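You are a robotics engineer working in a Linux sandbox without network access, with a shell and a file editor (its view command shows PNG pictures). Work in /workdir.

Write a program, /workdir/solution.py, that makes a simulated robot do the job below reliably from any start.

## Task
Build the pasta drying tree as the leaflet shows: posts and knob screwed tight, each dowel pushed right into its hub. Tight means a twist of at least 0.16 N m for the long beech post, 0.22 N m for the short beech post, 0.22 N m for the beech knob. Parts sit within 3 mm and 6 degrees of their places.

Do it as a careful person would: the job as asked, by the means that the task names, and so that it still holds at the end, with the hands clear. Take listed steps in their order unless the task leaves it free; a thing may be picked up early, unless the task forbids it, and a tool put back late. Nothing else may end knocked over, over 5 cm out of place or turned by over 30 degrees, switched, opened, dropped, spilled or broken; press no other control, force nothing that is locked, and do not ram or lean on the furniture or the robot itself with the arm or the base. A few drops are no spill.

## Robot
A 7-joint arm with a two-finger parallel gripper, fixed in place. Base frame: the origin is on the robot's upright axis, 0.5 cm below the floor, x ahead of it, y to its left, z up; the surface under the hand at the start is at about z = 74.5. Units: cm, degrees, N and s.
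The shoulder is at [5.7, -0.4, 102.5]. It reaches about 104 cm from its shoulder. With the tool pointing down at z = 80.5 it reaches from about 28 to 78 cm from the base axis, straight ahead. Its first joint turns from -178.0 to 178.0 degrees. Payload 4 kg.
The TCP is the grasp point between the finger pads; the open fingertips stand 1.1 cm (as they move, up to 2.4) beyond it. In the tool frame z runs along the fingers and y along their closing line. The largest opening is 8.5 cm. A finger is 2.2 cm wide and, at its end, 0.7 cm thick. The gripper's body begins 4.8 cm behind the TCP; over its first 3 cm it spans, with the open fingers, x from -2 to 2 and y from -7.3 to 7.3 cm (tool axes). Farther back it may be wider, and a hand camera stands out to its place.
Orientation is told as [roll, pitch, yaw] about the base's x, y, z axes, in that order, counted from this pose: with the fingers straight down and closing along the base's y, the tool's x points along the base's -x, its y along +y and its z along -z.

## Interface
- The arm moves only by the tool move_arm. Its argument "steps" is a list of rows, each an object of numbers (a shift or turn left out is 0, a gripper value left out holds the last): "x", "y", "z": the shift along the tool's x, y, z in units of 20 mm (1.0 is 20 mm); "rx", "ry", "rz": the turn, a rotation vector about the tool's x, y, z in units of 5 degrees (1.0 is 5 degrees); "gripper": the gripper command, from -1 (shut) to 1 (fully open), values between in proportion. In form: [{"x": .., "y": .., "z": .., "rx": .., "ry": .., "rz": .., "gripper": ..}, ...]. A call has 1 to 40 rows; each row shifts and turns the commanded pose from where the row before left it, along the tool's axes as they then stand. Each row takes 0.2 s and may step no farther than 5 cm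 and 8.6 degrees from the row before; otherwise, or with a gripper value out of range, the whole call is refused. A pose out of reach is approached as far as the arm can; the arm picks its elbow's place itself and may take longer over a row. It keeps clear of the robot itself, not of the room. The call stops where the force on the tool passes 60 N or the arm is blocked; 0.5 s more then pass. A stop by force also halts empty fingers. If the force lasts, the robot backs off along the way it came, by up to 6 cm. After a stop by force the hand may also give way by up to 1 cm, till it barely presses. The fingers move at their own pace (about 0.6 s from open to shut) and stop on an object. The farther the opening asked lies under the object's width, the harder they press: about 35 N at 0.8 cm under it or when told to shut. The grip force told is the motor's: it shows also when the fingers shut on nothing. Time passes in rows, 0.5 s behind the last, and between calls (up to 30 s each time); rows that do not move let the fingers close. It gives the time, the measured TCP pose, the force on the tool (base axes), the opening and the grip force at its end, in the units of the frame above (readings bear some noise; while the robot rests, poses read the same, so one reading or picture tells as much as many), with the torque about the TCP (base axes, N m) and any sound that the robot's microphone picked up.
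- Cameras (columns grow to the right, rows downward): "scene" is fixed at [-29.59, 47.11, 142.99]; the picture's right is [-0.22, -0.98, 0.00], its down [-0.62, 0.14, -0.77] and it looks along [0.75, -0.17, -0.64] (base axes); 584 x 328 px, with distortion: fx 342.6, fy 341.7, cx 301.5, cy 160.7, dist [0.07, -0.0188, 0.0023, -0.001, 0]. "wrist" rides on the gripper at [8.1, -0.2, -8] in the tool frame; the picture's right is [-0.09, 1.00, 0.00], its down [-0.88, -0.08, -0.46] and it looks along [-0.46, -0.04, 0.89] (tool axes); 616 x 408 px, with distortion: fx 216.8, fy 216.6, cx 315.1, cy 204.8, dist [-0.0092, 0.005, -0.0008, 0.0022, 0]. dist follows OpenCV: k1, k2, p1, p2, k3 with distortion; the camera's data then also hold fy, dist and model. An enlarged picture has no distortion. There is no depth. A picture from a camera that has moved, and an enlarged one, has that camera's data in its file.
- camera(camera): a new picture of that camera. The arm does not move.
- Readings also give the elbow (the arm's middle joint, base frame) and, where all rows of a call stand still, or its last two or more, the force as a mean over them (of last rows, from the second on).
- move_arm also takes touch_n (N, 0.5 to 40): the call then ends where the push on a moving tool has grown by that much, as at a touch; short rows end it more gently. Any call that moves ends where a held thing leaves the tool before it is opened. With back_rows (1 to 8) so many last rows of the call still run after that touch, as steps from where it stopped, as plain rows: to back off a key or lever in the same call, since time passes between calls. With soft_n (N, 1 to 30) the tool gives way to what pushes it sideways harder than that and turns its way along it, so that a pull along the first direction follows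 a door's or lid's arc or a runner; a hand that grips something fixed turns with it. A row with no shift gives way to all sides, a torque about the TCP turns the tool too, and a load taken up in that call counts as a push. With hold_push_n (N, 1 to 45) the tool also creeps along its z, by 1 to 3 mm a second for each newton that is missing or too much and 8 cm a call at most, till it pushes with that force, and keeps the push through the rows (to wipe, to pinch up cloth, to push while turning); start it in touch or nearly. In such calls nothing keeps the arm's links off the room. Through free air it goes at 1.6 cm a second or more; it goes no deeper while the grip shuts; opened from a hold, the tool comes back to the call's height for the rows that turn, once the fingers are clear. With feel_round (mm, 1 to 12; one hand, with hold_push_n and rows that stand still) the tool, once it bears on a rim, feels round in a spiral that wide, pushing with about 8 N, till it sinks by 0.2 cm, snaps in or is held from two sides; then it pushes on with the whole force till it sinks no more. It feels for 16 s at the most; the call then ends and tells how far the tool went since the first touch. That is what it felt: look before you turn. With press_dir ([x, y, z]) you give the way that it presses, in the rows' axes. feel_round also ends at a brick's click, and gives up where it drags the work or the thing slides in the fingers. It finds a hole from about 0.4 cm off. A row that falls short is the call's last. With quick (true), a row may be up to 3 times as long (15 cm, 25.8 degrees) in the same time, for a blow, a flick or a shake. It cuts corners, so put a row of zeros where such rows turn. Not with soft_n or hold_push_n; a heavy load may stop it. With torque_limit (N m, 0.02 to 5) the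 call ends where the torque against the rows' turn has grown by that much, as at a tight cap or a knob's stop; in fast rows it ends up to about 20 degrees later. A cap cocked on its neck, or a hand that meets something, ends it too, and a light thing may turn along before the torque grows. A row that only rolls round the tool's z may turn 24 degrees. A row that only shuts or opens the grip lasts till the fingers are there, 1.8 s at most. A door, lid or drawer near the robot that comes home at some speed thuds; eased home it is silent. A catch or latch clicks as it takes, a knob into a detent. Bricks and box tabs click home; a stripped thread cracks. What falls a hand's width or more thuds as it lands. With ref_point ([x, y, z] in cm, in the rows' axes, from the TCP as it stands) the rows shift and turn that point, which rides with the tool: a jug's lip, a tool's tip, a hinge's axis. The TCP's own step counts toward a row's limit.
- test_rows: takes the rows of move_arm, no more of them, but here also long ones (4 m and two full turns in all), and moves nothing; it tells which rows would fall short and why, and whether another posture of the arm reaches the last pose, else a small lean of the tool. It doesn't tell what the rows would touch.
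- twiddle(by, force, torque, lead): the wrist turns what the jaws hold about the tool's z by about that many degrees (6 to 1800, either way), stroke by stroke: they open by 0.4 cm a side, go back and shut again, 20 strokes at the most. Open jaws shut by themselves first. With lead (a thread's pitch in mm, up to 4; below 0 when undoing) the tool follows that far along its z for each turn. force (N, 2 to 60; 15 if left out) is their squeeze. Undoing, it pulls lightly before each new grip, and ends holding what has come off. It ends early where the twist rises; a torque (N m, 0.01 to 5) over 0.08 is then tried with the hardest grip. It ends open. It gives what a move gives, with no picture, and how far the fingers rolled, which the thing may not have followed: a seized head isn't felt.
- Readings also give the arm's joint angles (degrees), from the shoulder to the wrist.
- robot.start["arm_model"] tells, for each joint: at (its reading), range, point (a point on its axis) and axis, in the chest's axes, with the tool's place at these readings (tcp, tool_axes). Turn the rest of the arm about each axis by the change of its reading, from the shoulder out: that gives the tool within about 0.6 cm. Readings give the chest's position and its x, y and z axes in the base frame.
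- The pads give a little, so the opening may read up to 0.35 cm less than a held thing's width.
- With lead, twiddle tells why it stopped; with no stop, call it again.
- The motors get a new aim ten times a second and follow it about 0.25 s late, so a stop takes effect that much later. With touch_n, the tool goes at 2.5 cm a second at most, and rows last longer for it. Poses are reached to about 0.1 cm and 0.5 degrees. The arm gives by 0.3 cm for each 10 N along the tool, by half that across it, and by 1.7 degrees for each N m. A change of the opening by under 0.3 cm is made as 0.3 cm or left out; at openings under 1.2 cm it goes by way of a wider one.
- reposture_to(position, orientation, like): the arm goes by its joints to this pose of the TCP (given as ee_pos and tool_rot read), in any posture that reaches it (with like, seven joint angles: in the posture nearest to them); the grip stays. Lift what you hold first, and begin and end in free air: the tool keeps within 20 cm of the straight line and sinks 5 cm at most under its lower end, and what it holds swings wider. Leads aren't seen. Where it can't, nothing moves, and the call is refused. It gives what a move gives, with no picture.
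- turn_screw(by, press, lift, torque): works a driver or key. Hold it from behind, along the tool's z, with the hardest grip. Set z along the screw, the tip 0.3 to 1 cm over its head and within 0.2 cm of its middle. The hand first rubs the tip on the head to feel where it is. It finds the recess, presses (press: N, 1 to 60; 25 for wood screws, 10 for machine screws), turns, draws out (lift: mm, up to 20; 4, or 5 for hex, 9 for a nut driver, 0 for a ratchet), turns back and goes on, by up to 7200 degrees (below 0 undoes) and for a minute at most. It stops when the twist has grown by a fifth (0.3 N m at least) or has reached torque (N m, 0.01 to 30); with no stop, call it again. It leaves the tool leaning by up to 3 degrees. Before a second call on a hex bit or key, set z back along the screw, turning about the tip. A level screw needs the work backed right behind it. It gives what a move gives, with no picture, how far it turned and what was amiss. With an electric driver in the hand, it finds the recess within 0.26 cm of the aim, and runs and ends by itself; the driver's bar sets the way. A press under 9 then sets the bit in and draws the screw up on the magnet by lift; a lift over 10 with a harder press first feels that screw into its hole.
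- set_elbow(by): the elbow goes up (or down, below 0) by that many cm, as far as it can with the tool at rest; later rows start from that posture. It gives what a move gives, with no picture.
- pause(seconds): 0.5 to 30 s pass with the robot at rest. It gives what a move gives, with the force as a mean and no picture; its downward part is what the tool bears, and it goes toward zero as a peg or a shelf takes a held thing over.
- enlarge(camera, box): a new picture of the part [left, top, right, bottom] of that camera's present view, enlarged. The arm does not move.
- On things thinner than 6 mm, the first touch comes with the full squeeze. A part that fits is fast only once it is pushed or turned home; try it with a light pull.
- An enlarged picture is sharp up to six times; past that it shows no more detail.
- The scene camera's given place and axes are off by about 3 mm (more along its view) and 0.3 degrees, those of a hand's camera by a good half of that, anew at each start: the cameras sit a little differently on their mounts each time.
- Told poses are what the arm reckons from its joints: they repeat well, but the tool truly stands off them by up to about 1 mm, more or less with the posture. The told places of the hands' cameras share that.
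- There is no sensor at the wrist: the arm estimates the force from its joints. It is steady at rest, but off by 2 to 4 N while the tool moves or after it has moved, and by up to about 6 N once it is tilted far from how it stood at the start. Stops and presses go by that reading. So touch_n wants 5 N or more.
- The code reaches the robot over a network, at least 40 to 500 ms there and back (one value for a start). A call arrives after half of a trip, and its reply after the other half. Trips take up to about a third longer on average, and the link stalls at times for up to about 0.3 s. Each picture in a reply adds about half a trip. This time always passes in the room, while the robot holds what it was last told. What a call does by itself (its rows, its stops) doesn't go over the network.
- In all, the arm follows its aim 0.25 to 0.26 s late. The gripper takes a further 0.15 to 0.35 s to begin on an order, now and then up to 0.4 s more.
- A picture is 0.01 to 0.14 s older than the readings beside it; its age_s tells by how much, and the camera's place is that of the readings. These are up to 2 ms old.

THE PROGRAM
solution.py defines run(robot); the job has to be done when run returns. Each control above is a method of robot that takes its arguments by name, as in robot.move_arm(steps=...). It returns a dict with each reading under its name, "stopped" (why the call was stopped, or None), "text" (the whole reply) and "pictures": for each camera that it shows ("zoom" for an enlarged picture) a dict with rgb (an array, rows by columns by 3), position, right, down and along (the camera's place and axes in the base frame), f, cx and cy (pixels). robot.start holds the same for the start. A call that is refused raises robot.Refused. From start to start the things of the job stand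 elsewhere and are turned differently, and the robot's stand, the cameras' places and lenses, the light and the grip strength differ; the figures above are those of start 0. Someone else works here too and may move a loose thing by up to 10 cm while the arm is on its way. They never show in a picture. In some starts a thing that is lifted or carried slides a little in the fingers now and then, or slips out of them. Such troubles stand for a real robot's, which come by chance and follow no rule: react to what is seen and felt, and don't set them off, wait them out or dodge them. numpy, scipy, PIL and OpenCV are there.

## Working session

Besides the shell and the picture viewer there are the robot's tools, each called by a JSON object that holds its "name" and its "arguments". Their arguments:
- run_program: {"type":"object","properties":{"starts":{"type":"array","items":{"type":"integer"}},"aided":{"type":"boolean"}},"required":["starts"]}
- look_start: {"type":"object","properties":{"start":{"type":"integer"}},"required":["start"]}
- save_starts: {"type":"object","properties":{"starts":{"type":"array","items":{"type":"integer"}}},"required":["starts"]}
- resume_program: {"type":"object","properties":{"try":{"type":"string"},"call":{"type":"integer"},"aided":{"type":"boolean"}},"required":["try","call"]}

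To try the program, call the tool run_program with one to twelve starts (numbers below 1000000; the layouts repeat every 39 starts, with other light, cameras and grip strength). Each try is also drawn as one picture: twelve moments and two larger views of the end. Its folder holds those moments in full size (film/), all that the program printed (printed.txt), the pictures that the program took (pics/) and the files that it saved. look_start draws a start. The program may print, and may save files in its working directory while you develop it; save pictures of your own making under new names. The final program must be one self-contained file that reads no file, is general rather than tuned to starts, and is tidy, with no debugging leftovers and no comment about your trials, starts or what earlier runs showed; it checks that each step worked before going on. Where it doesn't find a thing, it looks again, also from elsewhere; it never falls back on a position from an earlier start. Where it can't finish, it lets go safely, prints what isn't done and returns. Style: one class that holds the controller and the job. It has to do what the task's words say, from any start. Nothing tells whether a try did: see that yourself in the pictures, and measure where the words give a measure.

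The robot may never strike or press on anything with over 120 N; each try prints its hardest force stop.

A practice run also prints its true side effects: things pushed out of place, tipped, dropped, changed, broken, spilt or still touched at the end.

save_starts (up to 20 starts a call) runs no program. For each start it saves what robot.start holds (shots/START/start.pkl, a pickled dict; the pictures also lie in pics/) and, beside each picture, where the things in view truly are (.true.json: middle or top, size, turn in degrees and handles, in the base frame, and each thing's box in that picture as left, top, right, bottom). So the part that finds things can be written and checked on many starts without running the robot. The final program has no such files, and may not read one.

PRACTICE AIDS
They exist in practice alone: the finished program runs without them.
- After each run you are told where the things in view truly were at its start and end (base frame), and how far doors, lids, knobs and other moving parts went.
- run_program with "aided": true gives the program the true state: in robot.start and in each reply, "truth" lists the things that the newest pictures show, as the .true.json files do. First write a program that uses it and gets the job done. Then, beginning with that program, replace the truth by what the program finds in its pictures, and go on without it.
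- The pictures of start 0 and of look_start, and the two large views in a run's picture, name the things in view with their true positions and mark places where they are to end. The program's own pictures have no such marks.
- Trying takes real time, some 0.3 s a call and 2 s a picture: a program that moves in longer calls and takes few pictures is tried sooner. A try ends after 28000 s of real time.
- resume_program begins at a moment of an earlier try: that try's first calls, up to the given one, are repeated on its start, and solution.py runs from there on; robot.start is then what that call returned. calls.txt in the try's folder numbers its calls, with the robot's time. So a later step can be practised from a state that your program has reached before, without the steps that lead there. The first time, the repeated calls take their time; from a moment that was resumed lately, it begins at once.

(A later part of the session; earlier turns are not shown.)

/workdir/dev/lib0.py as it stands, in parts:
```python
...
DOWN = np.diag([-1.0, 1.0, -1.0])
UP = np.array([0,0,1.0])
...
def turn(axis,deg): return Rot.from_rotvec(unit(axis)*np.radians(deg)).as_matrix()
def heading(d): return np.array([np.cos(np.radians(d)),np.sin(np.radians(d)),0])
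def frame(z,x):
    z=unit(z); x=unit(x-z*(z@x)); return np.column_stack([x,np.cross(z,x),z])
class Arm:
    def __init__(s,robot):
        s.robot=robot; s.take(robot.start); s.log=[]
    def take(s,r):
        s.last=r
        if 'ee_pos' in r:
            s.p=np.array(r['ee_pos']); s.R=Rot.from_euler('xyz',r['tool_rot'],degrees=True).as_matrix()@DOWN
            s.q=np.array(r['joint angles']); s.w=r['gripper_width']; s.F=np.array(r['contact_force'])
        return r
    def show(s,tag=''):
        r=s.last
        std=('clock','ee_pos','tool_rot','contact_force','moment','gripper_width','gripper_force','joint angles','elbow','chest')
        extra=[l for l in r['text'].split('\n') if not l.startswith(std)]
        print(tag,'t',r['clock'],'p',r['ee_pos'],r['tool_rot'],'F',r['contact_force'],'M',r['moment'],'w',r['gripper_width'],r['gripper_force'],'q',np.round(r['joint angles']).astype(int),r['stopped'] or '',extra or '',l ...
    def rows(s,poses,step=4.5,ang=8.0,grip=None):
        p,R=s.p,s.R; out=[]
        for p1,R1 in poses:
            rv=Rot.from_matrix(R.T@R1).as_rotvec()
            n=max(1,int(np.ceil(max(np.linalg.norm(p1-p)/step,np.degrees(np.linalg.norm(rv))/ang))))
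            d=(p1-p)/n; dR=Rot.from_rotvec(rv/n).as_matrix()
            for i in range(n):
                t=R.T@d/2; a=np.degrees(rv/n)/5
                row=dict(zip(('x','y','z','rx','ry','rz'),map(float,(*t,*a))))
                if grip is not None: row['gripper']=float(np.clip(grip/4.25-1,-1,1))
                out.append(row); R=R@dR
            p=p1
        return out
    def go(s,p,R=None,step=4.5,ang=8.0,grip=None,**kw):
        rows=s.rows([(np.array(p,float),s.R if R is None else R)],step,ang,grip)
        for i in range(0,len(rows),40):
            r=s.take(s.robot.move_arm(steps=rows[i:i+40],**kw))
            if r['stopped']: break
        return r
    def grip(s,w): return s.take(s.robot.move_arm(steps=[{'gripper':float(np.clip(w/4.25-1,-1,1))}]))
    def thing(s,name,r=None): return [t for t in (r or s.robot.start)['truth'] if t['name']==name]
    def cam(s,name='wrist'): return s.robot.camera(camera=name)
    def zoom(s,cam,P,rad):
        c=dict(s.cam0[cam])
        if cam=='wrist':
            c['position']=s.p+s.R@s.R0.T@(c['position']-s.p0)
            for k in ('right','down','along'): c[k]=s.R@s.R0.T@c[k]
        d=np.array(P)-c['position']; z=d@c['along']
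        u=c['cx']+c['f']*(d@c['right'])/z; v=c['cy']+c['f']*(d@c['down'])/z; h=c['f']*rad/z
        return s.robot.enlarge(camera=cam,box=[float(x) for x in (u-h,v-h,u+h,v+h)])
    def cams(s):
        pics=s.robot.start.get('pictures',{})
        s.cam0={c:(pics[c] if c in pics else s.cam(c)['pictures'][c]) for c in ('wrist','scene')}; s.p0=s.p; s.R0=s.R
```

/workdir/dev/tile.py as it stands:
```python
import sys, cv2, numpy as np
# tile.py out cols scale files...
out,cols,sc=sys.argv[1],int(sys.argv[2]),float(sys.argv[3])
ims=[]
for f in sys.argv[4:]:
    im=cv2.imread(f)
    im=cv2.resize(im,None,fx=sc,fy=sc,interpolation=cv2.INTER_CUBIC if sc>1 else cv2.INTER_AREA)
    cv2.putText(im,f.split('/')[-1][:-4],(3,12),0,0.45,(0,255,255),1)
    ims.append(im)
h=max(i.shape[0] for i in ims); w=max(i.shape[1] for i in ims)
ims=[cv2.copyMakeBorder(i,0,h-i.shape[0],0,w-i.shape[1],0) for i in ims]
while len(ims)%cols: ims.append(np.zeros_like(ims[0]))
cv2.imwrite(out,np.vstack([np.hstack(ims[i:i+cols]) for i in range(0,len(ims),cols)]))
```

View /workdir/view/a.png

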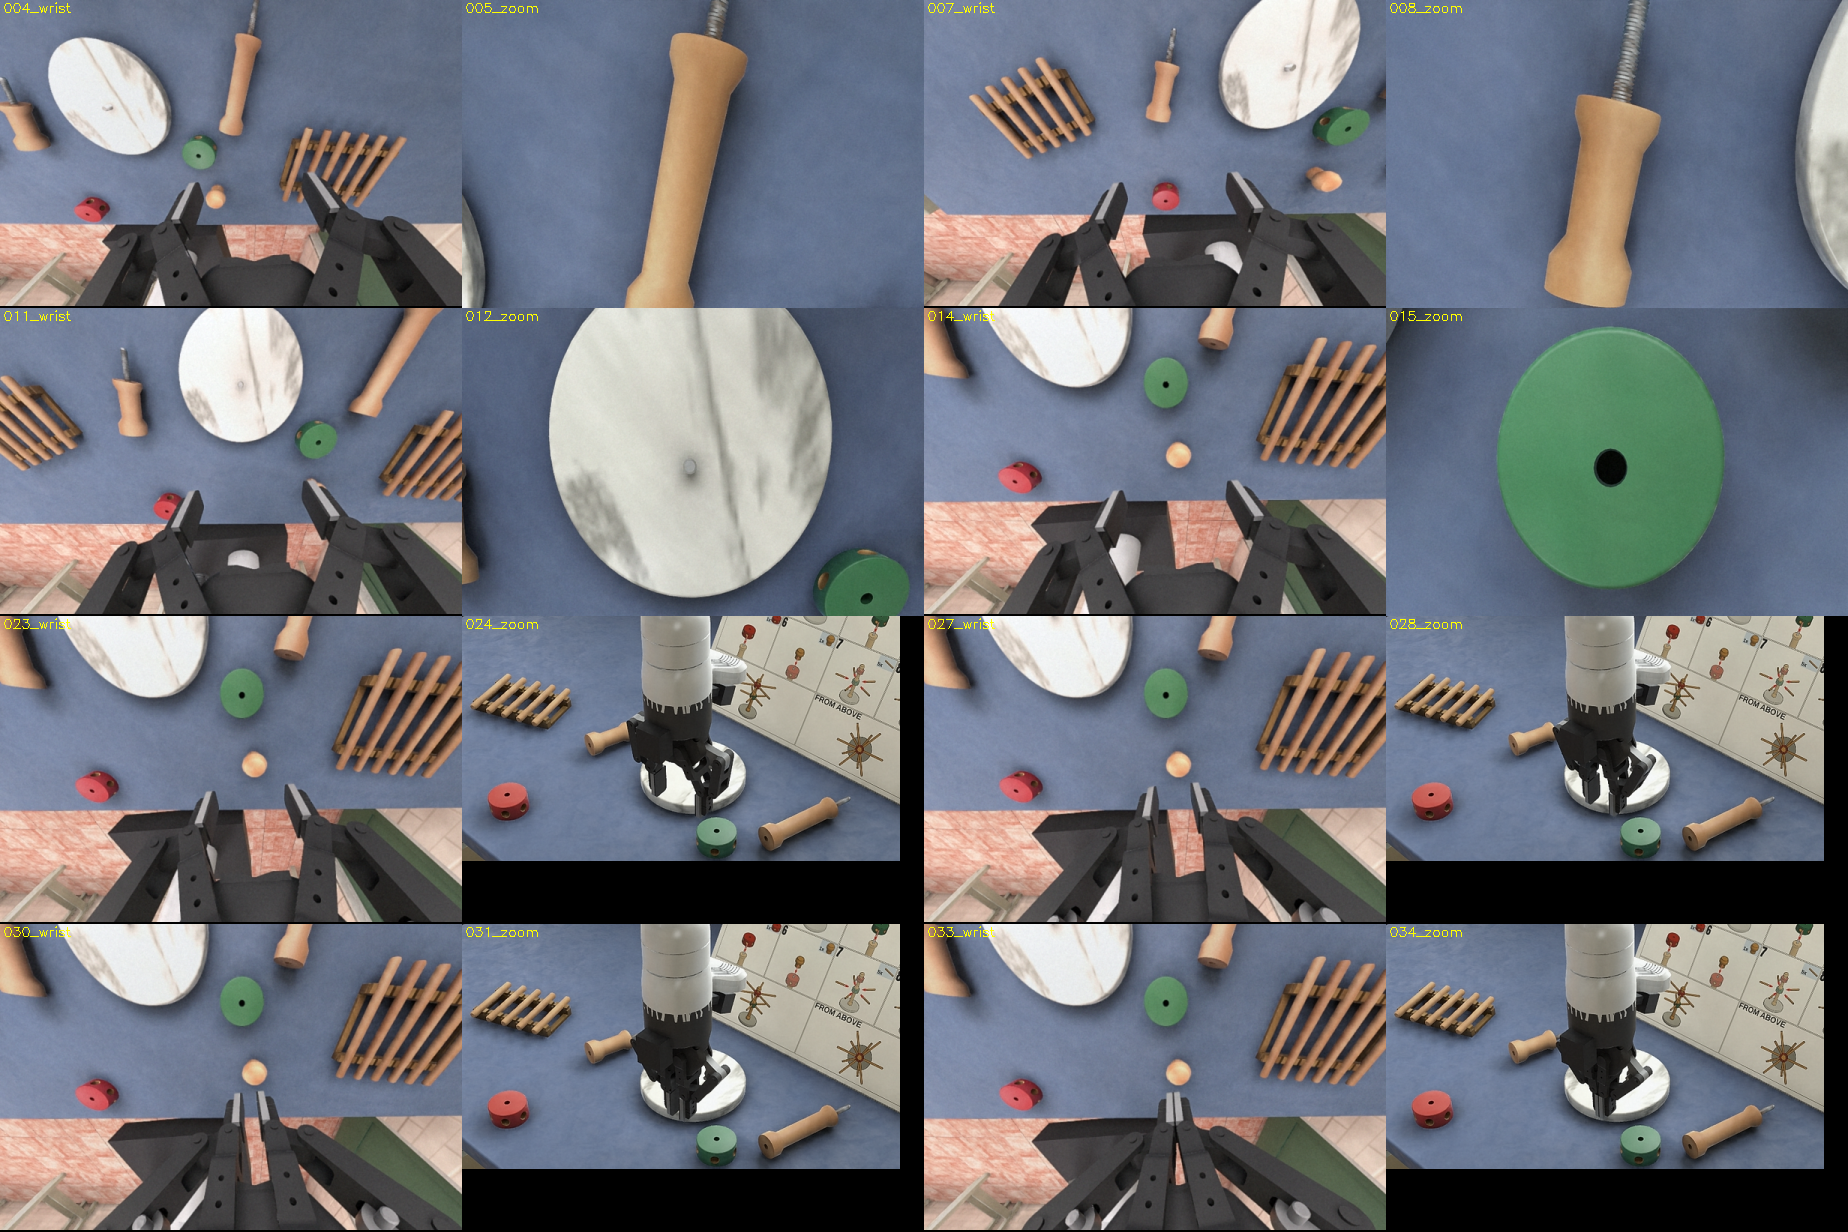

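```bash
cd /workdir; cat > dev/geo1.py <<'E'
import pickle, numpy as np, cv2
np.set_printoptions(precision=2, suppress=True, linewidth=200)
d=pickle.load(open('runs/005_start5/e1.pkl','rb'))
def proj(c,P):
    D=P-c['position']; z=D@c['along']; return np.stack([c['cx']+c['f']*(D@c['right'])/z,c['cy']+c.get('fy',c['f'])*(D@c['down'])/z],-1)
ims=[]
for name,cen,yaw in (('long beech post',[53.6,-24.5,75.7],-20),('short beech post',[52.6,10.8,75.7],-19)):
    c=d[name][2]['pictures']['zoom']; print({k:v for k,v in c.items() if k!='rgb'})
    for it in range(3):
        u=np.array([np.cos(np.radians(yaw)),np.sin(np.radians(yaw)),0]); v=np.cross([0,0,1],u)
        a,b=np.meshgrid(np.arange(-9,9,0.02),np.arange(-3,3,0.02))
        m=proj(c,np.array(cen)+a[...,None]*u+b[...,None]*v).astype(np.float32)
        im=cv2.remap(c['rgb'],m[...,0],m[...,1],cv2.INTER_LINEAR)
        k=im[...,0].astype(int)-im[...,2]>15
        w=k.sum(0)*0.02; mid=(k*b).sum(0)/np.maximum(k.sum(0),1); ok=w>2.4
        pf=np.polyfit(a[0][ok],mid[ok],1); yaw+=np.degrees(pf[0]); cen=np.array(cen)+pf[1]*v
    print(yaw,cen,a[0][w>1.5][[0,-1]]); print([(round(float(x),1),round(float(y),2)) for x,y in zip(a[0][::10],w[::10]) if y>0])
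    ims.append(im[...,::-1])
cv2.imwrite('view/a.png',np.vstack(ims))
E
python3 dev/geo1.py; python3 - <<'E'
import json,numpy as np
rows=[]
for s in range(39):
    T=json.load(open(f'/workdir/shots/{s}/pics/000_scene.true.json'))['things']
    g=lambda n:[t for t in T if t['name']==n][0]
    D=g('marble base')['size'][0]; z=g('marble base')['foot_top_z'][0]
    ld=[t['centre'] for t in T if t['name']=='long dowel']
    rows.append(np.array([g('marble base')['size'][2],*g('long beech post')['size'][1:],*g('short beech post')['size'][1:],*g('green hub')['size'],*g('red hub')['size'],*g('short dowel')['size'][1:],*g('long dowel')['size'][1:],g('long dowel')['centre'][2]-z,np.linalg.norm(np.subtract(ld[0],ld[-1]))/5])*17/D)
np.set_printoptions(precision=3,suppress=True,linewidth=200)
print(np.mean(rows,0));print(np.std(rows,0))
E
```

```text
{'position': array([ 53.62, -24.55,  97.91]), 'right': array([-0.12, -0.99, -0.01]), 'down': array([-0.86,  0.1 ,  0.5 ]), 'along': array([-0.5 ,  0.07, -0.87]), 'f': 556.7, 'cx': 302.3, 'cy': 527.0, 'age_s': 0.084}
-20.034261906180337 [ 53.64 -24.39  75.7 ] [-7.56  4.22]
[(-7.8, 0.54), (-7.6, 1.4), (-7.4, 2.24), (-7.2, 3.1), (-7.0, 3.68), (-6.8, 3.68), (-6.6, 3.48), (-6.4, 3.26), (-6.2, 3.0), (-6.0, 2.8), (-5.8, 2.56), (-5.6, 2.52), (-5.4, 2.52), (-5.2, 2.54), (-5.0, 2.54), (-4.8, 2.54), (-4.6, 2.52), (-4.4, 2.54), (-4.2, 2.52), (-4.0, 2.52), (-3.8, 2.54), (-3.6, 2.54), (-3.4, 2.52), (-3.2, 2.52), (-3.0, 2.52), (-2.8, 2.52), (-2.6, 2.5), (-2.4, 2.52), (-2.2, 2.52), (-2.0, 2.52), (-1.8, 2.52), (-1.6, 2.52), (-1.4, 2.52), (-1.2, 2.5), (-1.0, 2.52), (-0.8, 2.5), (-0.6, 2.5), (-0.4, 2.5), (-0.2, 2.5), (-0.0, 2.5), (0.2, 2.5), (0.4, 2.5), (0.6, 2.5), (0.8, 2.5), (1.0, 2.5), (1.2, 2.5), (1.4, 2.5), (1.6, 2.5), (1.8, 2.5), (2.0, 2.5), (2.2,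 2.5), (2.4, 2.52), (2.6, 2.52), (2.8, 2.68), (3.0, 2.88), (3.2, 3.06), (3.4, 3.24), (3.6, 3.24), (3.8, 3.22), (4.0, 3.12), (4.2, 2.02), (4.4, 0.18), (4.6, 0.04), (5.0, 0.12)]
{'position': array([52.85, 10.69, 97.94]), 'right': array([-0.12, -0.99, -0.01]), 'down': array([-0.86,  0.1 ,  0.49]), 'along': array([-0.49,  0.07, -0.87]), 'f': 660.7, 'cx': 301.8, 'cy': 570.0, 'age_s': 0.082}
-19.06053994224142 [52.67 11.01 75.7 ] [-6.12  1.7 ]
[(-6.0, 2.9), (-5.8, 3.6), (-5.6, 3.66), (-5.4, 3.66), (-5.2, 3.66), (-5.0, 3.66), (-4.8, 3.66), (-4.6, 3.66), (-4.4, 3.66), (-4.2, 3.52), (-4.0, 3.28), (-3.8, 3.06), (-3.6, 2.82), (-3.4, 2.58), (-3.2, 2.5), (-3.0, 2.52), (-2.8, 2.52), (-2.6, 2.5), (-2.4, 2.52), (-2.2, 2.5), (-2.0, 2.5), (-1.8, 2.5), (-1.6, 2.5), (-1.4, 2.5), (-1.2, 2.5), (-1.0, 2.5), (-0.8, 2.5), (-0.6, 2.5), (-0.4, 2.5), (-0.2, 2.5), (-0.0, 2.5), (0.2, 2.5), (0.4, 2.66), (0.6, 2.86), (0.8, 3.06), (1.0, 3.24), (1.2, 3.22), (1.4, 3.22), (1.6, 3.02), (1.8, 0.1), (2.0, 0.06), (2.2, 0.18)]
[ 3.396  3.797 16.299  3.797 11.296  5.832  5.878  2.792  5.812  5.909  2.792  1.192 11.498  1.192 16.507  1.991  3.201]
[0.03  0.028 0.043 0.028 0.035 0.025 0.036 0.028 0.027 0.03  0.028 0.027 0.032 0.027 0.04  0.048 0.023]
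```

View /workdir/view/a.png

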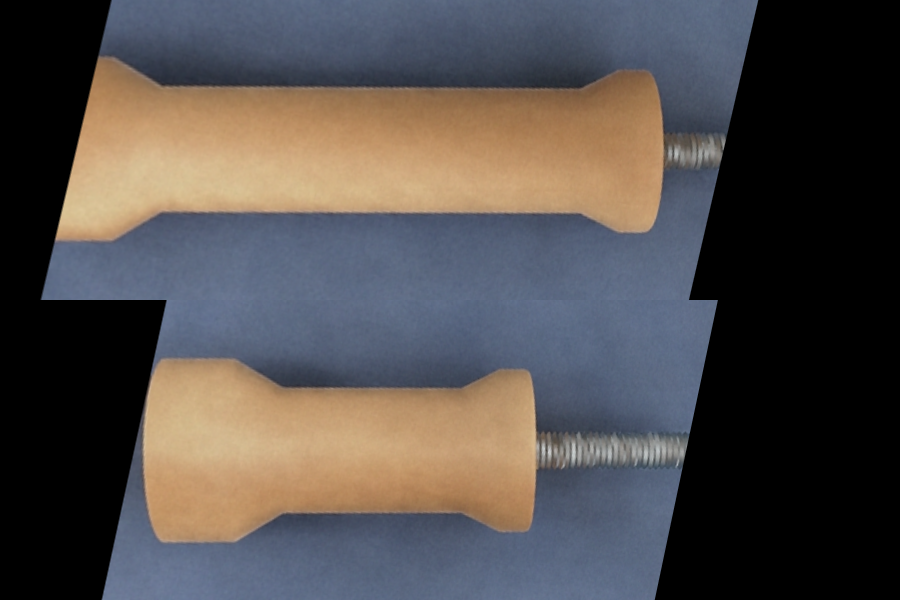

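```bash
cd /workdir; python3 - <<'E'
s=open('dev/lib0.py').read()
s=s.replace("s.robot=robot; s.take(robot.start); s.log=[]","s.robot=robot; s.take(robot.start if 'ee_pos' in robot.start else robot.pause(seconds=0.5)); s.sync()\n    def sync(s): s.cp,s.cR=s.p.copy(),s.R.copy()")
s=s.replace("p,R=s.p,s.R; out=[]","p,R=s.cp,s.cR; out=[]")
s=s.replace("""        rows=s.rows([(np.array(p,float),s.R if R is None else R)],step,ang,grip)
""","""        R=s.cR if R is None else R; p=np.array(p,float)
        rows=s.rows([(p,R)],step,ang,grip)
""")
s=s.replace("""            if r['stopped']: break
        return r""","""            if r['stopped']: break
        s.cp,s.cR=p,R
        s.show('go err %s %s'%(s.p-p,np.degrees(Rot.from_matrix(s.R@R.T).as_rotvec())))
        if r['stopped']: s.sync()
        return r""")
s=s.replace("'elbow','chest')","'elbow','chest','joints allow')")
s=s.replace("    def grip(s,w): return s.take(s.robot.move_arm(steps=[{'gripper':float(np.clip(w/4.25-1,-1,1))}]))","    def grip(s,w): s.take(s.robot.move_arm(steps=[{'gripper':float(np.clip(w/4.25-1,-1,1))}])); s.show('grip')\n    def do(s,name,**kw): s.take(getattr(s.robot,name)(**kw)); s.show(name); s.sync(); return s.last")
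open('dev/lib0.py','w').write(s)
E
cat > dev/e2.py <<'E'
def run(robot):
    a=Arm(robot); a.cams(); S=0.959; Z=73.97
    u=heading(-20); c=np.array([53.64,-24.45,75.7]); foot=c-7.8*u
    t=np.radians(22)
    R=frame(-(np.cos(t)*UP+np.sin(t)*u),u)
    a.go(a.p,turn(UP,120)@DOWN)
    g=foot+7*u
    tcp=g-0.9*R[:,2]
    a.go(tcp+8*UP,R,grip=6)
    a.go(tcp+0.3*UP,step=2)
    a.grip(0)
    a.zoom('scene',g,14)
    a.go(tcp+15*UP)
    Q=turn(np.cross(u,UP),90+1.1)
    spot=np.array([58,-22,Z])
    p=spot+Q@(tcp+0.3*UP-foot)
    a.go(p+10*UP,Q@R)
    a.go(p+1*UP,step=2)
    a.cam()
    a.go(p-0.5*UP,step=0.1,touch_n=5)
    a.zoom('scene',p,14)
    a.grip(6)
    a.go(a.cp-6*a.cR[:,2]+3*UP,step=2)
    a.go(a.cp+15*UP)
    Rf=turn(UP,180)@DOWN
    a.go(spot+22*UP,Rf)
    r=a.cam(); th=a.thing('long beech post',r)[0]; print(th)
    x=np.array(th['centre']); x[2]=Z+12.5*S+0.2
    a.go(x+8*UP)
    a.go(x,step=1.5)
    a.grip(0)
    a.cam()
    a.go(x+6*UP)
    b=np.array([52.0,-4.9,x[2]+3.4*S+0.6])
    a.go(b+2*UP)
    a.go(b,step=1)
    r=a.zoom('scene',[52,-4.9,78],4); print(a.thing('long beech post',r))
    r=a.zoom('scene',a.p,8)
    a.go(b-1.5*UP,step=0.1,touch_n=5)
    r=a.zoom('scene',[52,-4.9,78],4); print(a.thing('long beech post',r))
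    a.do('move_arm',steps=[{}]*5,hold_push_n=8,feel_round=3)
    r=a.zoom('scene',[52,-4.9,78],4); print(a.thing('long beech post',r))
    for i in range(6):
        a.do('twiddle',by=360,force=15,torque=0.2,lead=1.25)
        r=a.zoom('scene',[52,-4.9,78],4); print(a.thing('long beech post',r),a.thing('marble base',r))
E
cat dev/lib0.py dev/e2.py > solution.py
```

```text
(no output)
```

{"name": "run_program", "arguments": {"starts": [5], "aided": true}}

```text
start 5: the program ran to its end; ended at 72 s after 41 calls; force stops 1, the hardest at 74 N; side effects: the hand isn't clear of tree base; picture: runs/006_start5/film.png
truly, at the start (base frame, cm): marble base middle [52.0, -4.9, 75.7], turned -88.0 degrees; green hub middle [42.7, -15.9, 75.4], turned -150.0 degrees; short dowel middle [48.7, 37.5, 75.9], turned -77.0 degrees; short dowel middle [49.5, 34.3, 75.9], turned -77.0 degrees; short dowel middle [50.2, 31.3, 75.9], turned -77.0 degrees; short dowel middle [50.9, 28.4, 75.9], turned -77.0 degrees; short dowel middle [51.6, 25.4, 75.9], turned -77.0 degrees; red hub middle [30.7, 13.4, 75.4], turned 98.0 degrees; long dowel middle [37.5, -32.7, 75.9], turned -102.0 degrees; long dowel middle [36.8, -35.7, 75.9], turned -102.0 degrees; long dowel middle [36.2, -38.7, 75.9], turned -102.0 degrees; long dowel middle [35.5, -41.7, 75.9], turned -102.0 degrees; long dowel middle [34.9, -44.7, 75.9], turned -102.0 degrees; long dowel middle [34.2, -47.9, 75.9], turned -102.0 degrees; long beech post middle [53.6, -24.5, 75.7], turned -20.0 degrees; short beech post middle [52.6, 10.8, 75.7], turned -19.0 degrees
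truly, at the end (base frame, cm): marble base middle [52.0, -4.9, 75.7], turned -88.0 degrees; green hub middle [42.7, -15.9, 75.4], turned -150.0 degrees; short dowel middle [48.7, 37.5, 75.9], turned -77.0 degrees; short dowel middle [49.5, 34.3, 75.9], turned -77.0 degrees; short dowel middle [50.2, 31.3, 75.9], turned -77.0 degrees; short dowel middle [50.9, 28.4, 75.9], turned -77.0 degrees; short dowel middle [51.6, 25.4, 75.9], turned -77.0 degrees; red hub middle [30.7, 13.4, 75.4], turned 98.0 degrees; long dowel middle [37.5, -32.7, 75.9], turned -102.0 degrees; long dowel middle [36.8, -35.7, 75.9], turned -102.0 degrees; long dowel middle [36.2, -38.7, 75.9], turned -102.0 degrees; long dowel middle [35.5, -41.7, 75.9], turned -102.0 degrees; long dowel middle [34.9, -44.7, 75.9], turned -102.0 degrees; long dowel middle [34.2, -47.9, 75.9], turned -102.0 degrees; long beech post middle [56.1, -19.8, 75.7], turned 89.0 degrees; short beech post middle [52.6, 10.8, 75.7], turned -19.0 degrees
3]}]
twiddle t 63.9 p [52.1, -4.84, 80.48] [-0.4, 0.2, -179.8] F [0.1, 0.4, -0.1] M [-0.11, -0.06, -0.09] w 0.0 28.6 q [ -46   75  -86  100 -104  -84  128] the jaws are shut, and hold nothing ['mean force: [0.08, 0.35, -0.07]', 'stops so far: 1, the hardest at 74 N', 'fingers rolled: 0.0', 'strokes: 0', 'stopped: the jaws are shut, and hold nothing'] 
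[{'name': 'long beech post', 'centre': [56.1, -19.8, 75.7], 'size': [3.6, 3.6, 15.6], 'yaw': 89.0, 'tilt': 91, 'foot_top_z': [73.1, 78.3]}] [{'name': 'marble base', 'centre': [52.0, -4.9, 75.7], 'size': [16.3, 16.3, 3.3], 'yaw': -88.0, 'tilt': 0, 'foot_top_z': [74.0, 77.3]}]
twiddle t 66.4 p [52.1, -4.84, 80.48] [-0.4, 0.2, -179.8] F [0.1, 0.4, -0.1] M [-0.11, -0.06, -0.09] w 0.0 27.6 q [ -46   75  -86  100 -104  -84  128] the jaws are shut, and hold nothing ['mean force: [0.08, 0.39, -0.1]', 'stops so far: 1, the hardest at 74 N', 'fingers rolled: 0.0', 'strokes: 0', 'stopped: the jaws are shut, and hold nothing'] 
[{'name': 'long beech post', 'centre': [56.1, -19.8, 75.7], 'size': [3.6, 3.6, 15.6], 'yaw': 89.0, 'tilt': 91, 'foot_top_z': [73.1, 78.3]}] [{'name': 'marble base', 'centre': [52.0, -4.9, 75.7], 'size': [16.3, 16.3, 3.3], 'yaw': -88.0, 'tilt': 0, 'foot_top_z': [74.0, 77.3]}]
twiddle t 68.9 p [52.1, -4.84, 80.48] [-0.4, 0.2, -179.8] F [0.1, 0.4, -0.1] M [-0.11, -0.07, -0.08] w 0.0 28.1 q [ -46   75  -86  100 -104  -84  128] the jaws are shut, and hold nothing ['mean force: [0.11, 0.38, -0.1]', 'stops so far: 1, the hardest at 74 N', 'fingers rolled: 0.0', 'strokes: 0', 'stopped: the jaws are shut, and hold nothing'] 
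[{'name': 'long beech post', 'centre': [56.1, -19.8, 75.7], 'size': [3.6, 3.6, 15.6], 'yaw': 89.0, 'tilt': 91, 'foot_top_z': [73.1, 78.3]}] [{'name': 'marble base', 'centre': [52.0, -4.9, 75.7], 'size': [16.3, 16.3, 3.3], 'yaw': -88.0, 'tilt': 0, 'foot_top_z': [74.0, 77.3]}]
twiddle t 71.4 p [52.1, -4.84, 80.48] [-0.4, 0.2, -179.8] F [0.1, 0.3, -0.1] M [-0.1, -0.05, -0.1] w 0.0 27.6 q [ -46   75  -86  100 -104  -84  128] the jaws are shut, and hold nothing ['mean force: [0.12, 0.36, -0.1]', 'stops so far: 1, the hardest at 74 N', 'fingers rolled: 0.0', 'strokes: 0', 'stopped: the jaws are shut, and hold nothing'] 
[{'name': 'long beech post', 'centre': [56.1, -19.8, 75.7], 'size': [3.6, 3.6, 15.6], 'yaw': 89.0, 'tilt': 91, 'foot_top_z': [73.1, 78.3]}] [{'name': 'marble base', 'centre': [52.0, -4.9, 75.7], 'size': [16.3, 16.3, 3.3], 'yaw': -88.0, 'tilt': 0, 'foot_top_z': [74.0, 77.3]}]
```

```bash
cd /workdir; head -24 runs/006_start5/printed.txt | cut -c1-290
```

```text
go err [ 0.02 -0.01  0.  ] [0.09 0.05 0.  ] t 3.6 p [50.03, -4.01, 107.04] [0.0, -0.1, 120.0] F [-0.6, 0.7, 0.1] M [-0.08, -0.07, -0.09] w 8.51 0.2 q [  2  18  11  80  -4  82 -51]   
go err [-0.03 -0.1   0.02] [ 0.3  -0.   -0.01] t 5.7 p [53.18, -24.39, 84.55] [-0.3, -22.1, 160.1] F [-1.9, 0.5, -0.1] M [-0.2, -0.22, -0.06] w 6.05 0.0 q [-24  58   5  54  -2  90   8]   
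go err [-0.02 -0.04  0.06] [ 0.17 -0.06 -0.07] t 7.4 p [53.19, -24.33, 76.89] [-0.2, -22.0, 160.0] F [-0.5, 0.3, -0.6] M [-0.13, -0.03, 0.02] w 6.0 0.1 q [-24  63   5  57  -2  82   8]   
grip t 8.9 p [53.17, -24.33, 76.86] [-0.2, -22.1, 160.0] F [-0.8, -0.4, -2.0] M [0.04, 0.1, -0.05] w 2.48 37.0 q [-24  63   5  57  -2  82   8]  ['mean force: [-0.6, -0.23, -1.59]'] 
go err [-0.01  0.02  0.02] [ 0.12  0.06 -0.04] t 10.7 p [53.2, -24.27, 91.55] [-0.1, -22.1, 160.0] F [-0.9, 1.2, -2.7] M [-0.14, 0.02, 0.03] w 2.48 36.4 q [-24  54   5  49  -2  99   8]   
go err [-0.    0.09  0.07] [-0.04 -0.2  -0.11] t 14.5 p [56.8, -21.47, 91.35] [-0.1, 69.3, 159.8] F [0.9, 1.4, 0.0] M [-0.11, 0.11, -0.37] w 2.48 37.0 q [-42  45 -21 141   1 -72  16]   
go err [-0.01  0.06 -0.  ] [-0.07 -0.08 -0.09] t 16.3 p [56.79, -21.5, 82.28] [0.1, 69.2, 160.0] F [-0.5, 1.3, -0.6] M [-0.2, -0.09, -0.16] w 2.48 36.7 q [-40  63 -17 138   5 -87  18]   
go err [ 0.04 -0.01  0.63] [-0.03 -0.09 -0.1 ] t 20.0 p [56.84, -21.57, 81.41] [0.0, 69.2, 159.9] F [0.0, 0.7, 1.2] M [-0.18, 0.05, -0.23] w 2.48 37.2 q [-40  65 -17 137   6 -88  19] stopped in row 13: the force on the tool changed by as much as was asked; the commanded pose now lies on th
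grip t 21.8 p [56.84, -21.57, 81.41] [0.0, 69.2, 159.9] F [0.0, 0.8, 0.7] M [-0.18, 0.05, -0.24] w 6.05 0.0 q [-40  65 -17 137   6 -88  19]  ['mean force: [0.01, 0.76, 0.85]'] 
go err [ 1.92 -0.7  -1.78] [-0.03  0.22  0.02] t 23.4 p [53.49, -20.34, 84.76] [0.3, 69.0, 160.2] F [-1.4, 1.2, 0.1] M [-0.08, -0.04, -0.22] w 6.05 0.1 q [-56  69 -38 145   3 -90  40]  ['out of reach, approached as far as the arm can: row 3 (row 3: joint 4 at its end (1 is at the shoulder)
go err [  2.02  -0.74 -14.96] [0.13 0.06 0.18] t 26.3 p [53.59, -20.38, 86.58] [-0.3, 69.1, 159.8] F [-0.1, 2.6, 0.3] M [-0.15, 0.09, -0.42] w 6.05 0.1 q [-75 107 -86 145  -7 -94 101]  ['out of reach, approached as far as the arm can: row 1 (row 1: joint 4 at its end (1 is at the shoulder)
go err [  2.24  -0.66 -14.35] [ 0.4 -0.2  0.3] t 29.0 p [60.24, -22.66, 81.62] [-0.4, 0.2, -179.7] F [0.5, -0.2, 8.7] M [-0.1, -0.09, -0.07] w 6.05 0.1 q [ -52   80  -89   71 -100  -92  161]   
{'name': 'long beech post', 'centre': [60.3, -22.1, 82.0], 'size': [3.6, 3.6, 15.6], 'yaw': 160.0, 'tilt': 18, 'foot_top_z': [73.8, 90.1]}
go err [  2.68  -0.52 -13.02] [ 0.3 -0.4  0.4] t 30.2 p [62.98, -22.62, 81.14] [-0.3, 0.4, -179.6] F [5.5, 1.4, 25.5] M [-0.18, -0.01, -0.01] w 6.05 0.1 q [-48  80 -88  64 -99 -92 164]   
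go err [  2.23  -0.84 -10.21] [0.6 0.  0.1] t 32.2 p [62.53, -22.94, 75.95] [-0.6, 0.0, -179.9] F [-5.1, -1.3, 5.7] M [-0.14, -0.22, -0.14] w 5.96 1.4 q [-49  84 -86  66 -98 -88 163] stopped in row 6: the force on the tool passed its limit at 74 N (the readings are from after the stop); th
grip t 34.4 p [62.72, -23.15, 76.47] [-0.1, 0.4, -179.8] F [-1.4, -0.5, 13.1] M [-0.5, 0.02, -0.02] w 0.69 36.4 q [-49  84 -86  66 -98 -88 163]  ['mean force: [-2.24, -1.25, 10.58]', 'stops so far: 1, the hardest at 74 N'] 
go err [ 0.25 -0.15 -2.32] [-0.2 -0.4  0.1] t 36.0 p [60.55, -22.25, 89.84] [-0.4, 0.4, -179.8] F [-0.4, 1.2, -0.8] M [-0.38, 0.04, -0.11] w 0.0 27.6 q [ -50   73  -92   66 -105  -98  163] stopped in row 4: the held thing left the tool; the commanded pose is now the measured one ['stops so
go err [-0.03  0.    0.01] [-0.1  0.1  0.1] t 37.9 p [51.97, -4.9, 92.03] [-0.3, 0.3, -179.7] F [0.3, 0.7, -0.7] M [-0.19, 0.02, -0.08] w 0.0 28.0 q [ -47   66  -96   93 -114  -94  132]  ['stops so far: 1, the hardest at 74 N'] 
go err [0.   0.03 0.  ] [-0.   0.2  0. ] t 39.0 p [52.0, -4.87, 90.02] [-0.4, 0.2, -179.8] F [-0.9, 0.8, -0.6] M [-0.25, -0.17, -0.06] w 0.0 27.2 q [ -47   68  -95   95 -113  -92  131]  ['stops so far: 1, the hardest at 74 N'] 
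[{'name': 'long beech post', 'centre': [56.1, -19.8, 75.7], 'size': [3.6, 3.6, 15.6], 'yaw': 89.0, 'tilt': 91, 'foot_top_z': [73.1, 78.3]}]
go err [0.08 0.03 0.01] [-0.   0.2  0. ] t 43.3 p [52.08, -4.87, 88.53] [-0.4, 0.2, -179.8] F [-1.4, -1.0, -1.4] M [0.07, -0.24, 0.03] w 0.0 27.2 q [ -47   69  -94   96 -111  -91  130]  ['stops so far: 1, the hardest at 74 N'] 
[{'name': 'long beech post', 'centre': [56.1, -19.8, 75.7], 'size': [3.6, 3.6, 15.6], 'yaw': 89.0, 'tilt': 91, 'foot_top_z': [73.1, 78.3]}]
move_arm t 56.4 p [52.1, -4.84, 80.48] [-0.4, 0.2, -179.8] F [0.1, 0.4, -0.1] M [-0.09, -0.06, -0.1] w 0.0 27.8 q [ -46   75  -86  100 -104  -84  128]  ['mean force: [-0.09, 0.45, -0.26]', 'stops so far: 1, the hardest at 74 N'] 
[{'name': 'long beech post', 'centre': [56.1, -19.8, 75.7], 'size': [3.6, 3.6, 15.6], 'yaw': 89.0, 'tilt': 91, 'foot_top_z': [73.1, 78.3]}]
```

View /workdir/runs/006_start5/film.png

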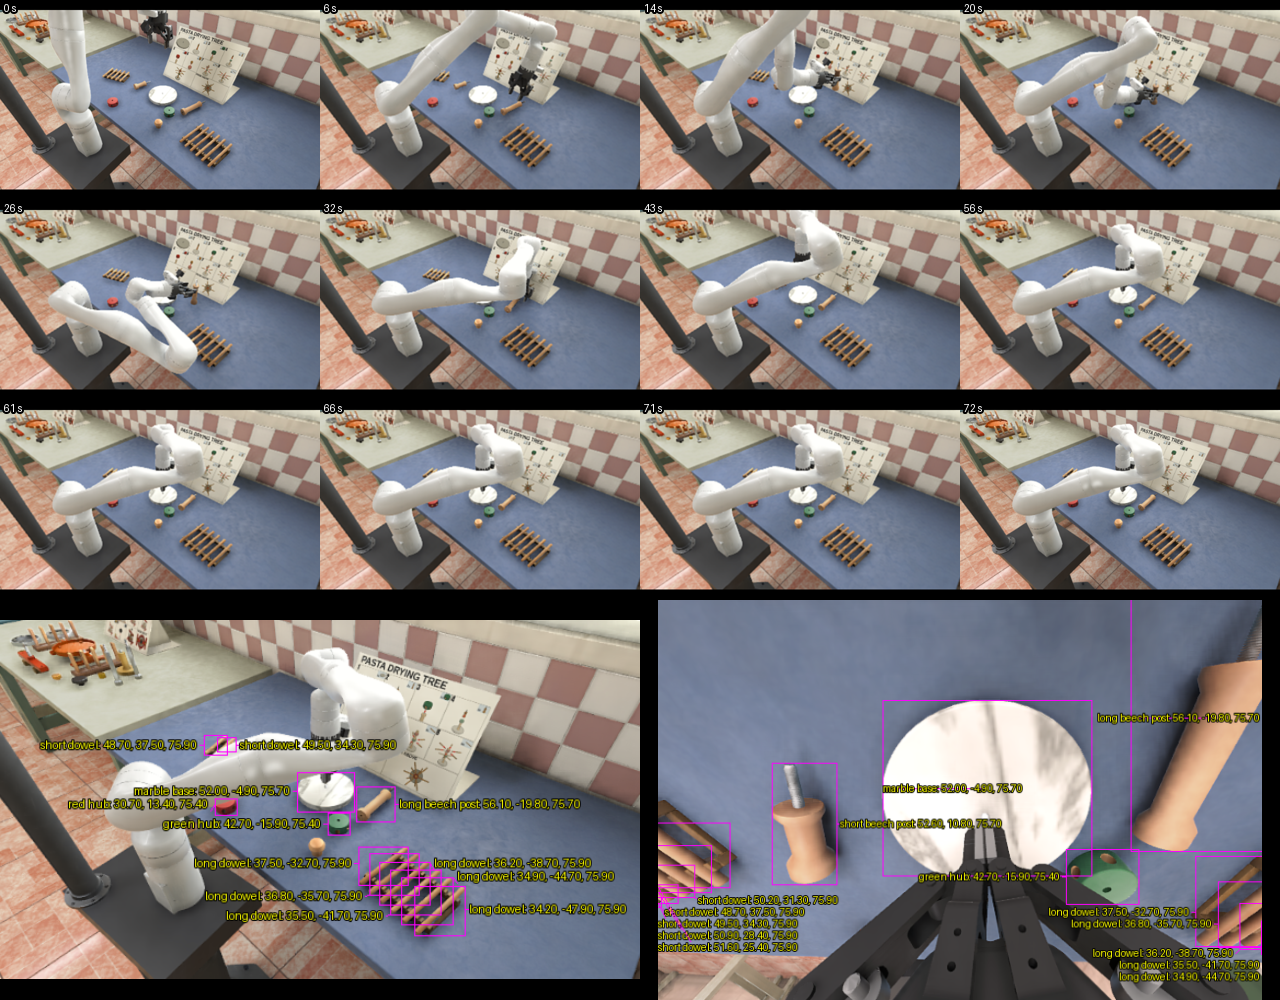

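```bash
cd /workdir; grep -o "stopped in.*\|out of reach.*" runs/006_start5/printed.txt | cut -c1-700; python3 - <<'E'
s=open('dev/e2.py').read()
s=s.replace("Q=turn(np.cross(u,UP),90+1.1)","Q=turn(UP,-50)@turn(np.cross(u,UP),90+1.1)")
open('dev/e2.py','w').write(s)
s=open('dev/lib0.py').read()
s=s.replace("        if r['stopped']: s.sync()\n","        if r['stopped']: s.sync()\n        assert 'out of reach' not in r['text']\n")
s=s.replace("'joints allow')","'joints allow','stops so far')")
s+='''
import builtins, atexit
def tail(): print('\\n'*2600)
'''
open('dev/lib0.py','w').write(s)
E
echo "    tail()" >> dev/e2.py
cat dev/lib0.py dev/e2.py > solution.py
```

```text
stopped in row 13: the force on the tool changed by as much as was asked; the commanded pose now lies on the row's line, as far along as the tool got ["stopped in row 13: the force on the tool changed by as much as was asked; the commanded pose now lies on the row's line, as far along as the tool got"] 
out of reach, approached as far as the arm can: row 3 (row 3: joint 4 at its end (1 is at the shoulder); short by 0.8 cm and 0.0 degrees)'] 
out of reach, approached as far as the arm can: row 1 (row 1: joint 4 at its end (1 is at the shoulder); short by 1.9 cm and 0.0 degrees)'] 
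stopped in row 6: the force on the tool passed its limit at 74 N (the readings are from after the stop); the commanded pose is now the measured one ['stops so far: 1, the hardest at 74 N', 'stopped in row 6: the force on the tool passed its limit at 74 N (the readings are from after the stop); the commanded pose is now the measured one'] 
stopped in row 4: the held thing left the tool; the commanded pose is now the measured one ['stops so far: 1, the hardest at 74 N', 'stopped in row 4: the held thing left the tool; the commanded pose is now the measured one'] 
```

{"name": "run_program", "arguments": {"starts": [5], "aided": true}}

```text
start 5: the program ran to its end; ended at 186 s after 41 calls; force stops 0; side effects: the hand isn't clear of tree post long; picture: runs/007_start5/film.png
truly, at the start (base frame, cm): marble base middle [52.0, -4.9, 75.7], turned -88.0 degrees; green hub middle [42.7, -15.9, 75.4], turned -150.0 degrees; short dowel middle [48.7, 37.5, 75.9], turned -77.0 degrees; short dowel middle [49.5, 34.3, 75.9], turned -77.0 degrees; short dowel middle [50.2, 31.3, 75.9], turned -77.0 degrees; short dowel middle [50.9, 28.4, 75.9], turned -77.0 degrees; short dowel middle [51.6, 25.4, 75.9], turned -77.0 degrees; red hub middle [30.7, 13.4, 75.4], turned 98.0 degrees; long dowel middle [37.5, -32.7, 75.9], turned -102.0 degrees; long dowel middle [36.8, -35.7, 75.9], turned -102.0 degrees; long dowel middle [36.2, -38.7, 75.9], turned -102.0 degrees; long dowel middle [35.5, -41.7, 75.9], turned -102.0 degrees; long dowel middle [34.9, -44.7, 75.9], turned -102.0 degrees; long dowel middle [34.2, -47.9, 75.9], turned -102.0 degrees; long beech post middle [53.6, -24.5, 75.7], turned -20.0 degrees; short beech post middle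 [52.6, 10.8, 75.7], turned -19.0 degrees
truly, at the end (base frame, cm): marble base middle [51.6, -4.7, 75.7], turned -88.0 degrees; green hub middle [42.7, -15.9, 75.4], turned -150.0 degrees; short dowel middle [48.7, 37.5, 75.9], turned -77.0 degrees; short dowel middle [49.5, 34.3, 75.9], turned -77.0 degrees; short dowel middle [50.2, 31.3, 75.9], turned -77.0 degrees; short dowel middle [50.9, 28.4, 75.9], turned -77.0 degrees; short dowel middle [51.6, 25.4, 75.9], turned -77.0 degrees; red hub middle [30.7, 13.4, 75.4], turned 98.0 degrees; long dowel middle [37.5, -32.7, 75.9], turned -102.0 degrees; long dowel middle [36.8, -35.7, 75.9], turned -102.0 degrees; long dowel middle [36.2, -38.7, 75.9], turned -102.0 degrees; long dowel middle [35.5, -41.7, 75.9], turned -102.0 degrees; long dowel middle [34.9, -44.7, 75.9], turned -102.0 degrees; long dowel middle [34.2, -47.9, 75.9], turned -102.0 degrees; long beech post middle [51.6, -4.7, 84.0], turned -169.0 degrees; short beech post middle [52.6, 10.8, 75.7], turned -19.0 degrees
```

```bash
cd /workdir; grep . runs/007_start5/printed.txt | tail -n +12 | sed "s/'size': \[[^]]*\], //g; s/'name': //g" | cut -c1-420;  P=runs/007_start5/pics; python3 dev/tile.py view/a.png 4 0.75 $(ls $P/*.png | tail -15 | head -12)
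```

```text
go err [0.05 0.02 0.1 ] [0.1 0.  0.3] t 27.6 p [58.05, -21.98, 96.07] [-0.1, 0.0, -179.7] F [-0.1, 0.9, 0.2] M [-0.25, -0.1, -0.16] w 6.05 0.1 q [-22  38   2  67  -2  75  25]   
{'long beech post', 'centre': [57.9, -21.9, 81.8], 'yaw': 108.0, 'tilt': 0, 'foot_top_z': [74.0, 89.7]}
go err [-0.03  0.03  0.01] [ 0.  -0.1  0.3] t 28.8 p [57.87, -21.87, 94.17] [0.0, 0.1, -179.7] F [-0.4, 0.8, -0.3] M [-0.26, -0.24, -0.09] w 6.05 0.1 q [-22  39   2  70  -2  71  24]   
go err [ 0.04  0.02 -0.01] [0.1 0.  0.3] t 30.7 p [57.94, -21.88, 86.15] [-0.1, 0.0, -179.7] F [-0.3, 0.9, -0.8] M [-0.17, -0.12, 0.0] w 6.05 0.0 q [-22  44   2  76  -2  60  25]   
grip t 32.5 p [57.94, -21.87, 86.16] [-0.1, 0.0, -179.7] F [-0.2, 0.9, -0.9] M [-0.17, -0.12, 0.0] w 3.2 36.8 q [-22  44   2  76  -2  60  25]  ['mean force: [-0.25, 0.92, -0.85]'] 
go err [-0.02  0.05  0.05] [0.1 0.  0.3] t 33.9 p [57.88, -21.85, 92.21] [-0.1, 0.0, -179.7] F [-1.7, 1.6, -0.7] M [-0.38, -0.24, 0.01] w 3.2 36.9 q [-22  40   2  72  -2  69  24]   
go err [-0.11 -0.01  0.04] [-0.1 -0.1  0.3] t 35.4 p [51.89, -4.91, 92.06] [0.1, 0.1, -179.7] F [-0.7, 0.5, -0.3] M [-0.37, -0.02, -0.09] w 3.2 37.1 q [-6 28  1 95  0 58  7]   
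go err [-0.05  0.03 -0.03] [0.1 0.  0.3] t 36.5 p [51.95, -4.87, 89.99] [-0.1, 0.0, -179.7] F [-0.4, 0.1, -1.0] M [-0.22, -0.08, 0.1] w 3.2 36.7 q [-6 29  1 96 -1 55  7]   
[{'long beech post', 'centre': [51.9, -4.9, 85.7], 'yaw': 108.0, 'tilt': 0, 'foot_top_z': [77.9, 93.6]}]
go err [0.01 0.01 0.06] [0.1 0.  0.3] t 40.9 p [52.01, -4.89, 88.58] [-0.1, 0.0, -179.7] F [-0.7, 0.3, -0.4] M [-0.26, -0.26, -0.06] w 3.2 36.8 q [-6 30  1 97 -1 52  7]   
[{'long beech post', 'centre': [52.0, -4.9, 84.3], 'yaw': 108.0, 'tilt': 0, 'foot_top_z': [76.5, 92.1]}]
move_arm t 50.9 p [51.71, -4.92, 88.74] [-0.2, 0.9, 179.9] F [2.8, 1.0, -1.4] M [-0.32, -0.04, -0.07] w 3.2 36.2 q [-6 30  1 99 -1 51  7] stopped in row 5: it sank and bears again, or is held from two sides; the commanded pose is now the measured one ['mean force: [-1.42, -0.16, 7.38]', 'the tool went since the first touch: [-0.32, -0.02, 0.12]', 'stopped in row 5: it sank and bears again, or is held from two sides; 
[{'long beech post', 'centre': [51.8, -4.9, 84.4], 'yaw': 108.0, 'tilt': 1, 'foot_top_z': [76.6, 92.3]}]
twiddle t 74.3 p [51.35, -4.69, 88.67] [-0.2, -1.1, -0.1] F [-0.9, 0.5, -1.3] M [-0.16, -0.15, -0.09] w 4.76 0.0 q [  27   36   52  101  -33   58 -143]  ['mean force: [-0.53, 0.82, -1.18]', 'fingers rolled: 360.0', 'strokes: 3'] 
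[{'long beech post', 'centre': [51.6, -4.7, 84.2], 'yaw': 107.0, 'tilt': 0, 'foot_top_z': [76.4, 92.0]}] [{'marble base', 'centre': [51.6, -4.7, 75.7], 'yaw': -87.0, 'tilt': 0, 'foot_top_z': [74.0, 77.3]}]
twiddle t 108.3 p [51.58, -4.69, 88.66] [-0.3, -1.2, -0.6] F [-1.4, 1.4, -0.8] M [-0.33, -0.34, -0.09] w 4.76 0.1 q [  28   37   53  101  -35   59 -143]  ['mean force: [-1.73, 1.2, -0.73]', 'fingers rolled: 360.0', 'strokes: 3'] 
[{'long beech post', 'centre': [51.6, -4.7, 84.1], 'yaw': 106.0, 'tilt': 0, 'foot_top_z': [76.2, 91.9]}] [{'marble base', 'centre': [51.6, -4.7, 75.7], 'yaw': -87.0, 'tilt': 0, 'foot_top_z': [74.0, 77.3]}]
twiddle t 148.1 p [51.54, -4.68, 88.59] [0.1, 1.1, 151.6] F [-0.8, 0.3, -1.5] M [-0.26, 0.0, 0.08] w 4.81 0.1 q [  5  30  15 100  -9  51 -14] the twist at the wrist rose to the torque asked for ['mean force: [-0.87, 0.02, -1.13]', 'fingers rolled: 254.0', 'strokes: 4', 'stopped: the twist at the wrist rose to the torque asked for'] 
[{'long beech post', 'centre': [51.6, -4.7, 84.0], 'yaw': -164.0, 'tilt': 0, 'foot_top_z': [76.1, 91.8]}] [{'marble base', 'centre': [51.6, -4.7, 75.7], 'yaw': -87.0, 'tilt': 0, 'foot_top_z': [74.0, 77.3]}]
twiddle t 160.4 p [51.53, -4.68, 88.62] [0.1, 1.1, 151.0] F [-0.8, 0.2, -1.3] M [-0.18, -0.22, -0.14] w 4.81 0.0 q [  5  30  15 100  -9  51 -15] the twist at the wrist rose to the torque asked for ['mean force: [-0.82, 0.2, -1.23]', 'fingers rolled: 0.0', 'strokes: 2', 'stopped: the twist at the wrist rose to the torque asked for'] 
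[{'long beech post', 'centre': [51.6, -4.7, 84.0], 'yaw': -166.0, 'tilt': 0, 'foot_top_z': [76.1, 91.8]}] [{'marble base', 'centre': [51.6, -4.7, 75.7], 'yaw': -87.0, 'tilt': 0, 'foot_top_z': [74.0, 77.3]}]
twiddle t 173.4 p [51.53, -4.67, 88.64] [0.0, 1.1, 150.8] F [-1.9, 0.0, -1.3] M [-0.2, -0.38, -0.05] w 4.76 0.1 q [  4  30  15 100  -9  51 -15] the twist at the wrist rose to the torque asked for ['mean force: [-1.94, -0.12, -1.15]', 'fingers rolled: 0.0', 'strokes: 2', 'stopped: the twist at the wrist rose to the torque asked for'] 
[{'long beech post', 'centre': [51.6, -4.7, 84.0], 'yaw': -168.0, 'tilt': 0, 'foot_top_z': [76.1, 91.8]}] [{'marble base', 'centre': [51.6, -4.7, 75.7], 'yaw': -87.0, 'tilt': 0, 'foot_top_z': [74.0, 77.3]}]
twiddle t 185.5 p [51.52, -4.66, 88.66] [0.0, 1.1, 150.2] F [-1.0, 0.9, -0.4] M [-0.19, -0.03, -0.07] w 4.76 0.1 q [  4  30  15 100  -9  51 -16] the twist at the wrist rose to the torque asked for ['mean force: [-0.98, 1.15, -0.59]', 'fingers rolled: 0.0', 'strokes: 2', 'stopped: the twist at the wrist rose to the torque asked for'] 
[{'long beech post', 'centre': [51.6, -4.7, 84.0], 'yaw': -169.0, 'tilt': 0, 'foot_top_z': [76.1, 91.8]}] [{'marble base', 'centre': [51.6, -4.7, 75.7], 'yaw': -88.0, 'tilt': 0, 'foot_top_z': [74.0, 77.3]}]
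```

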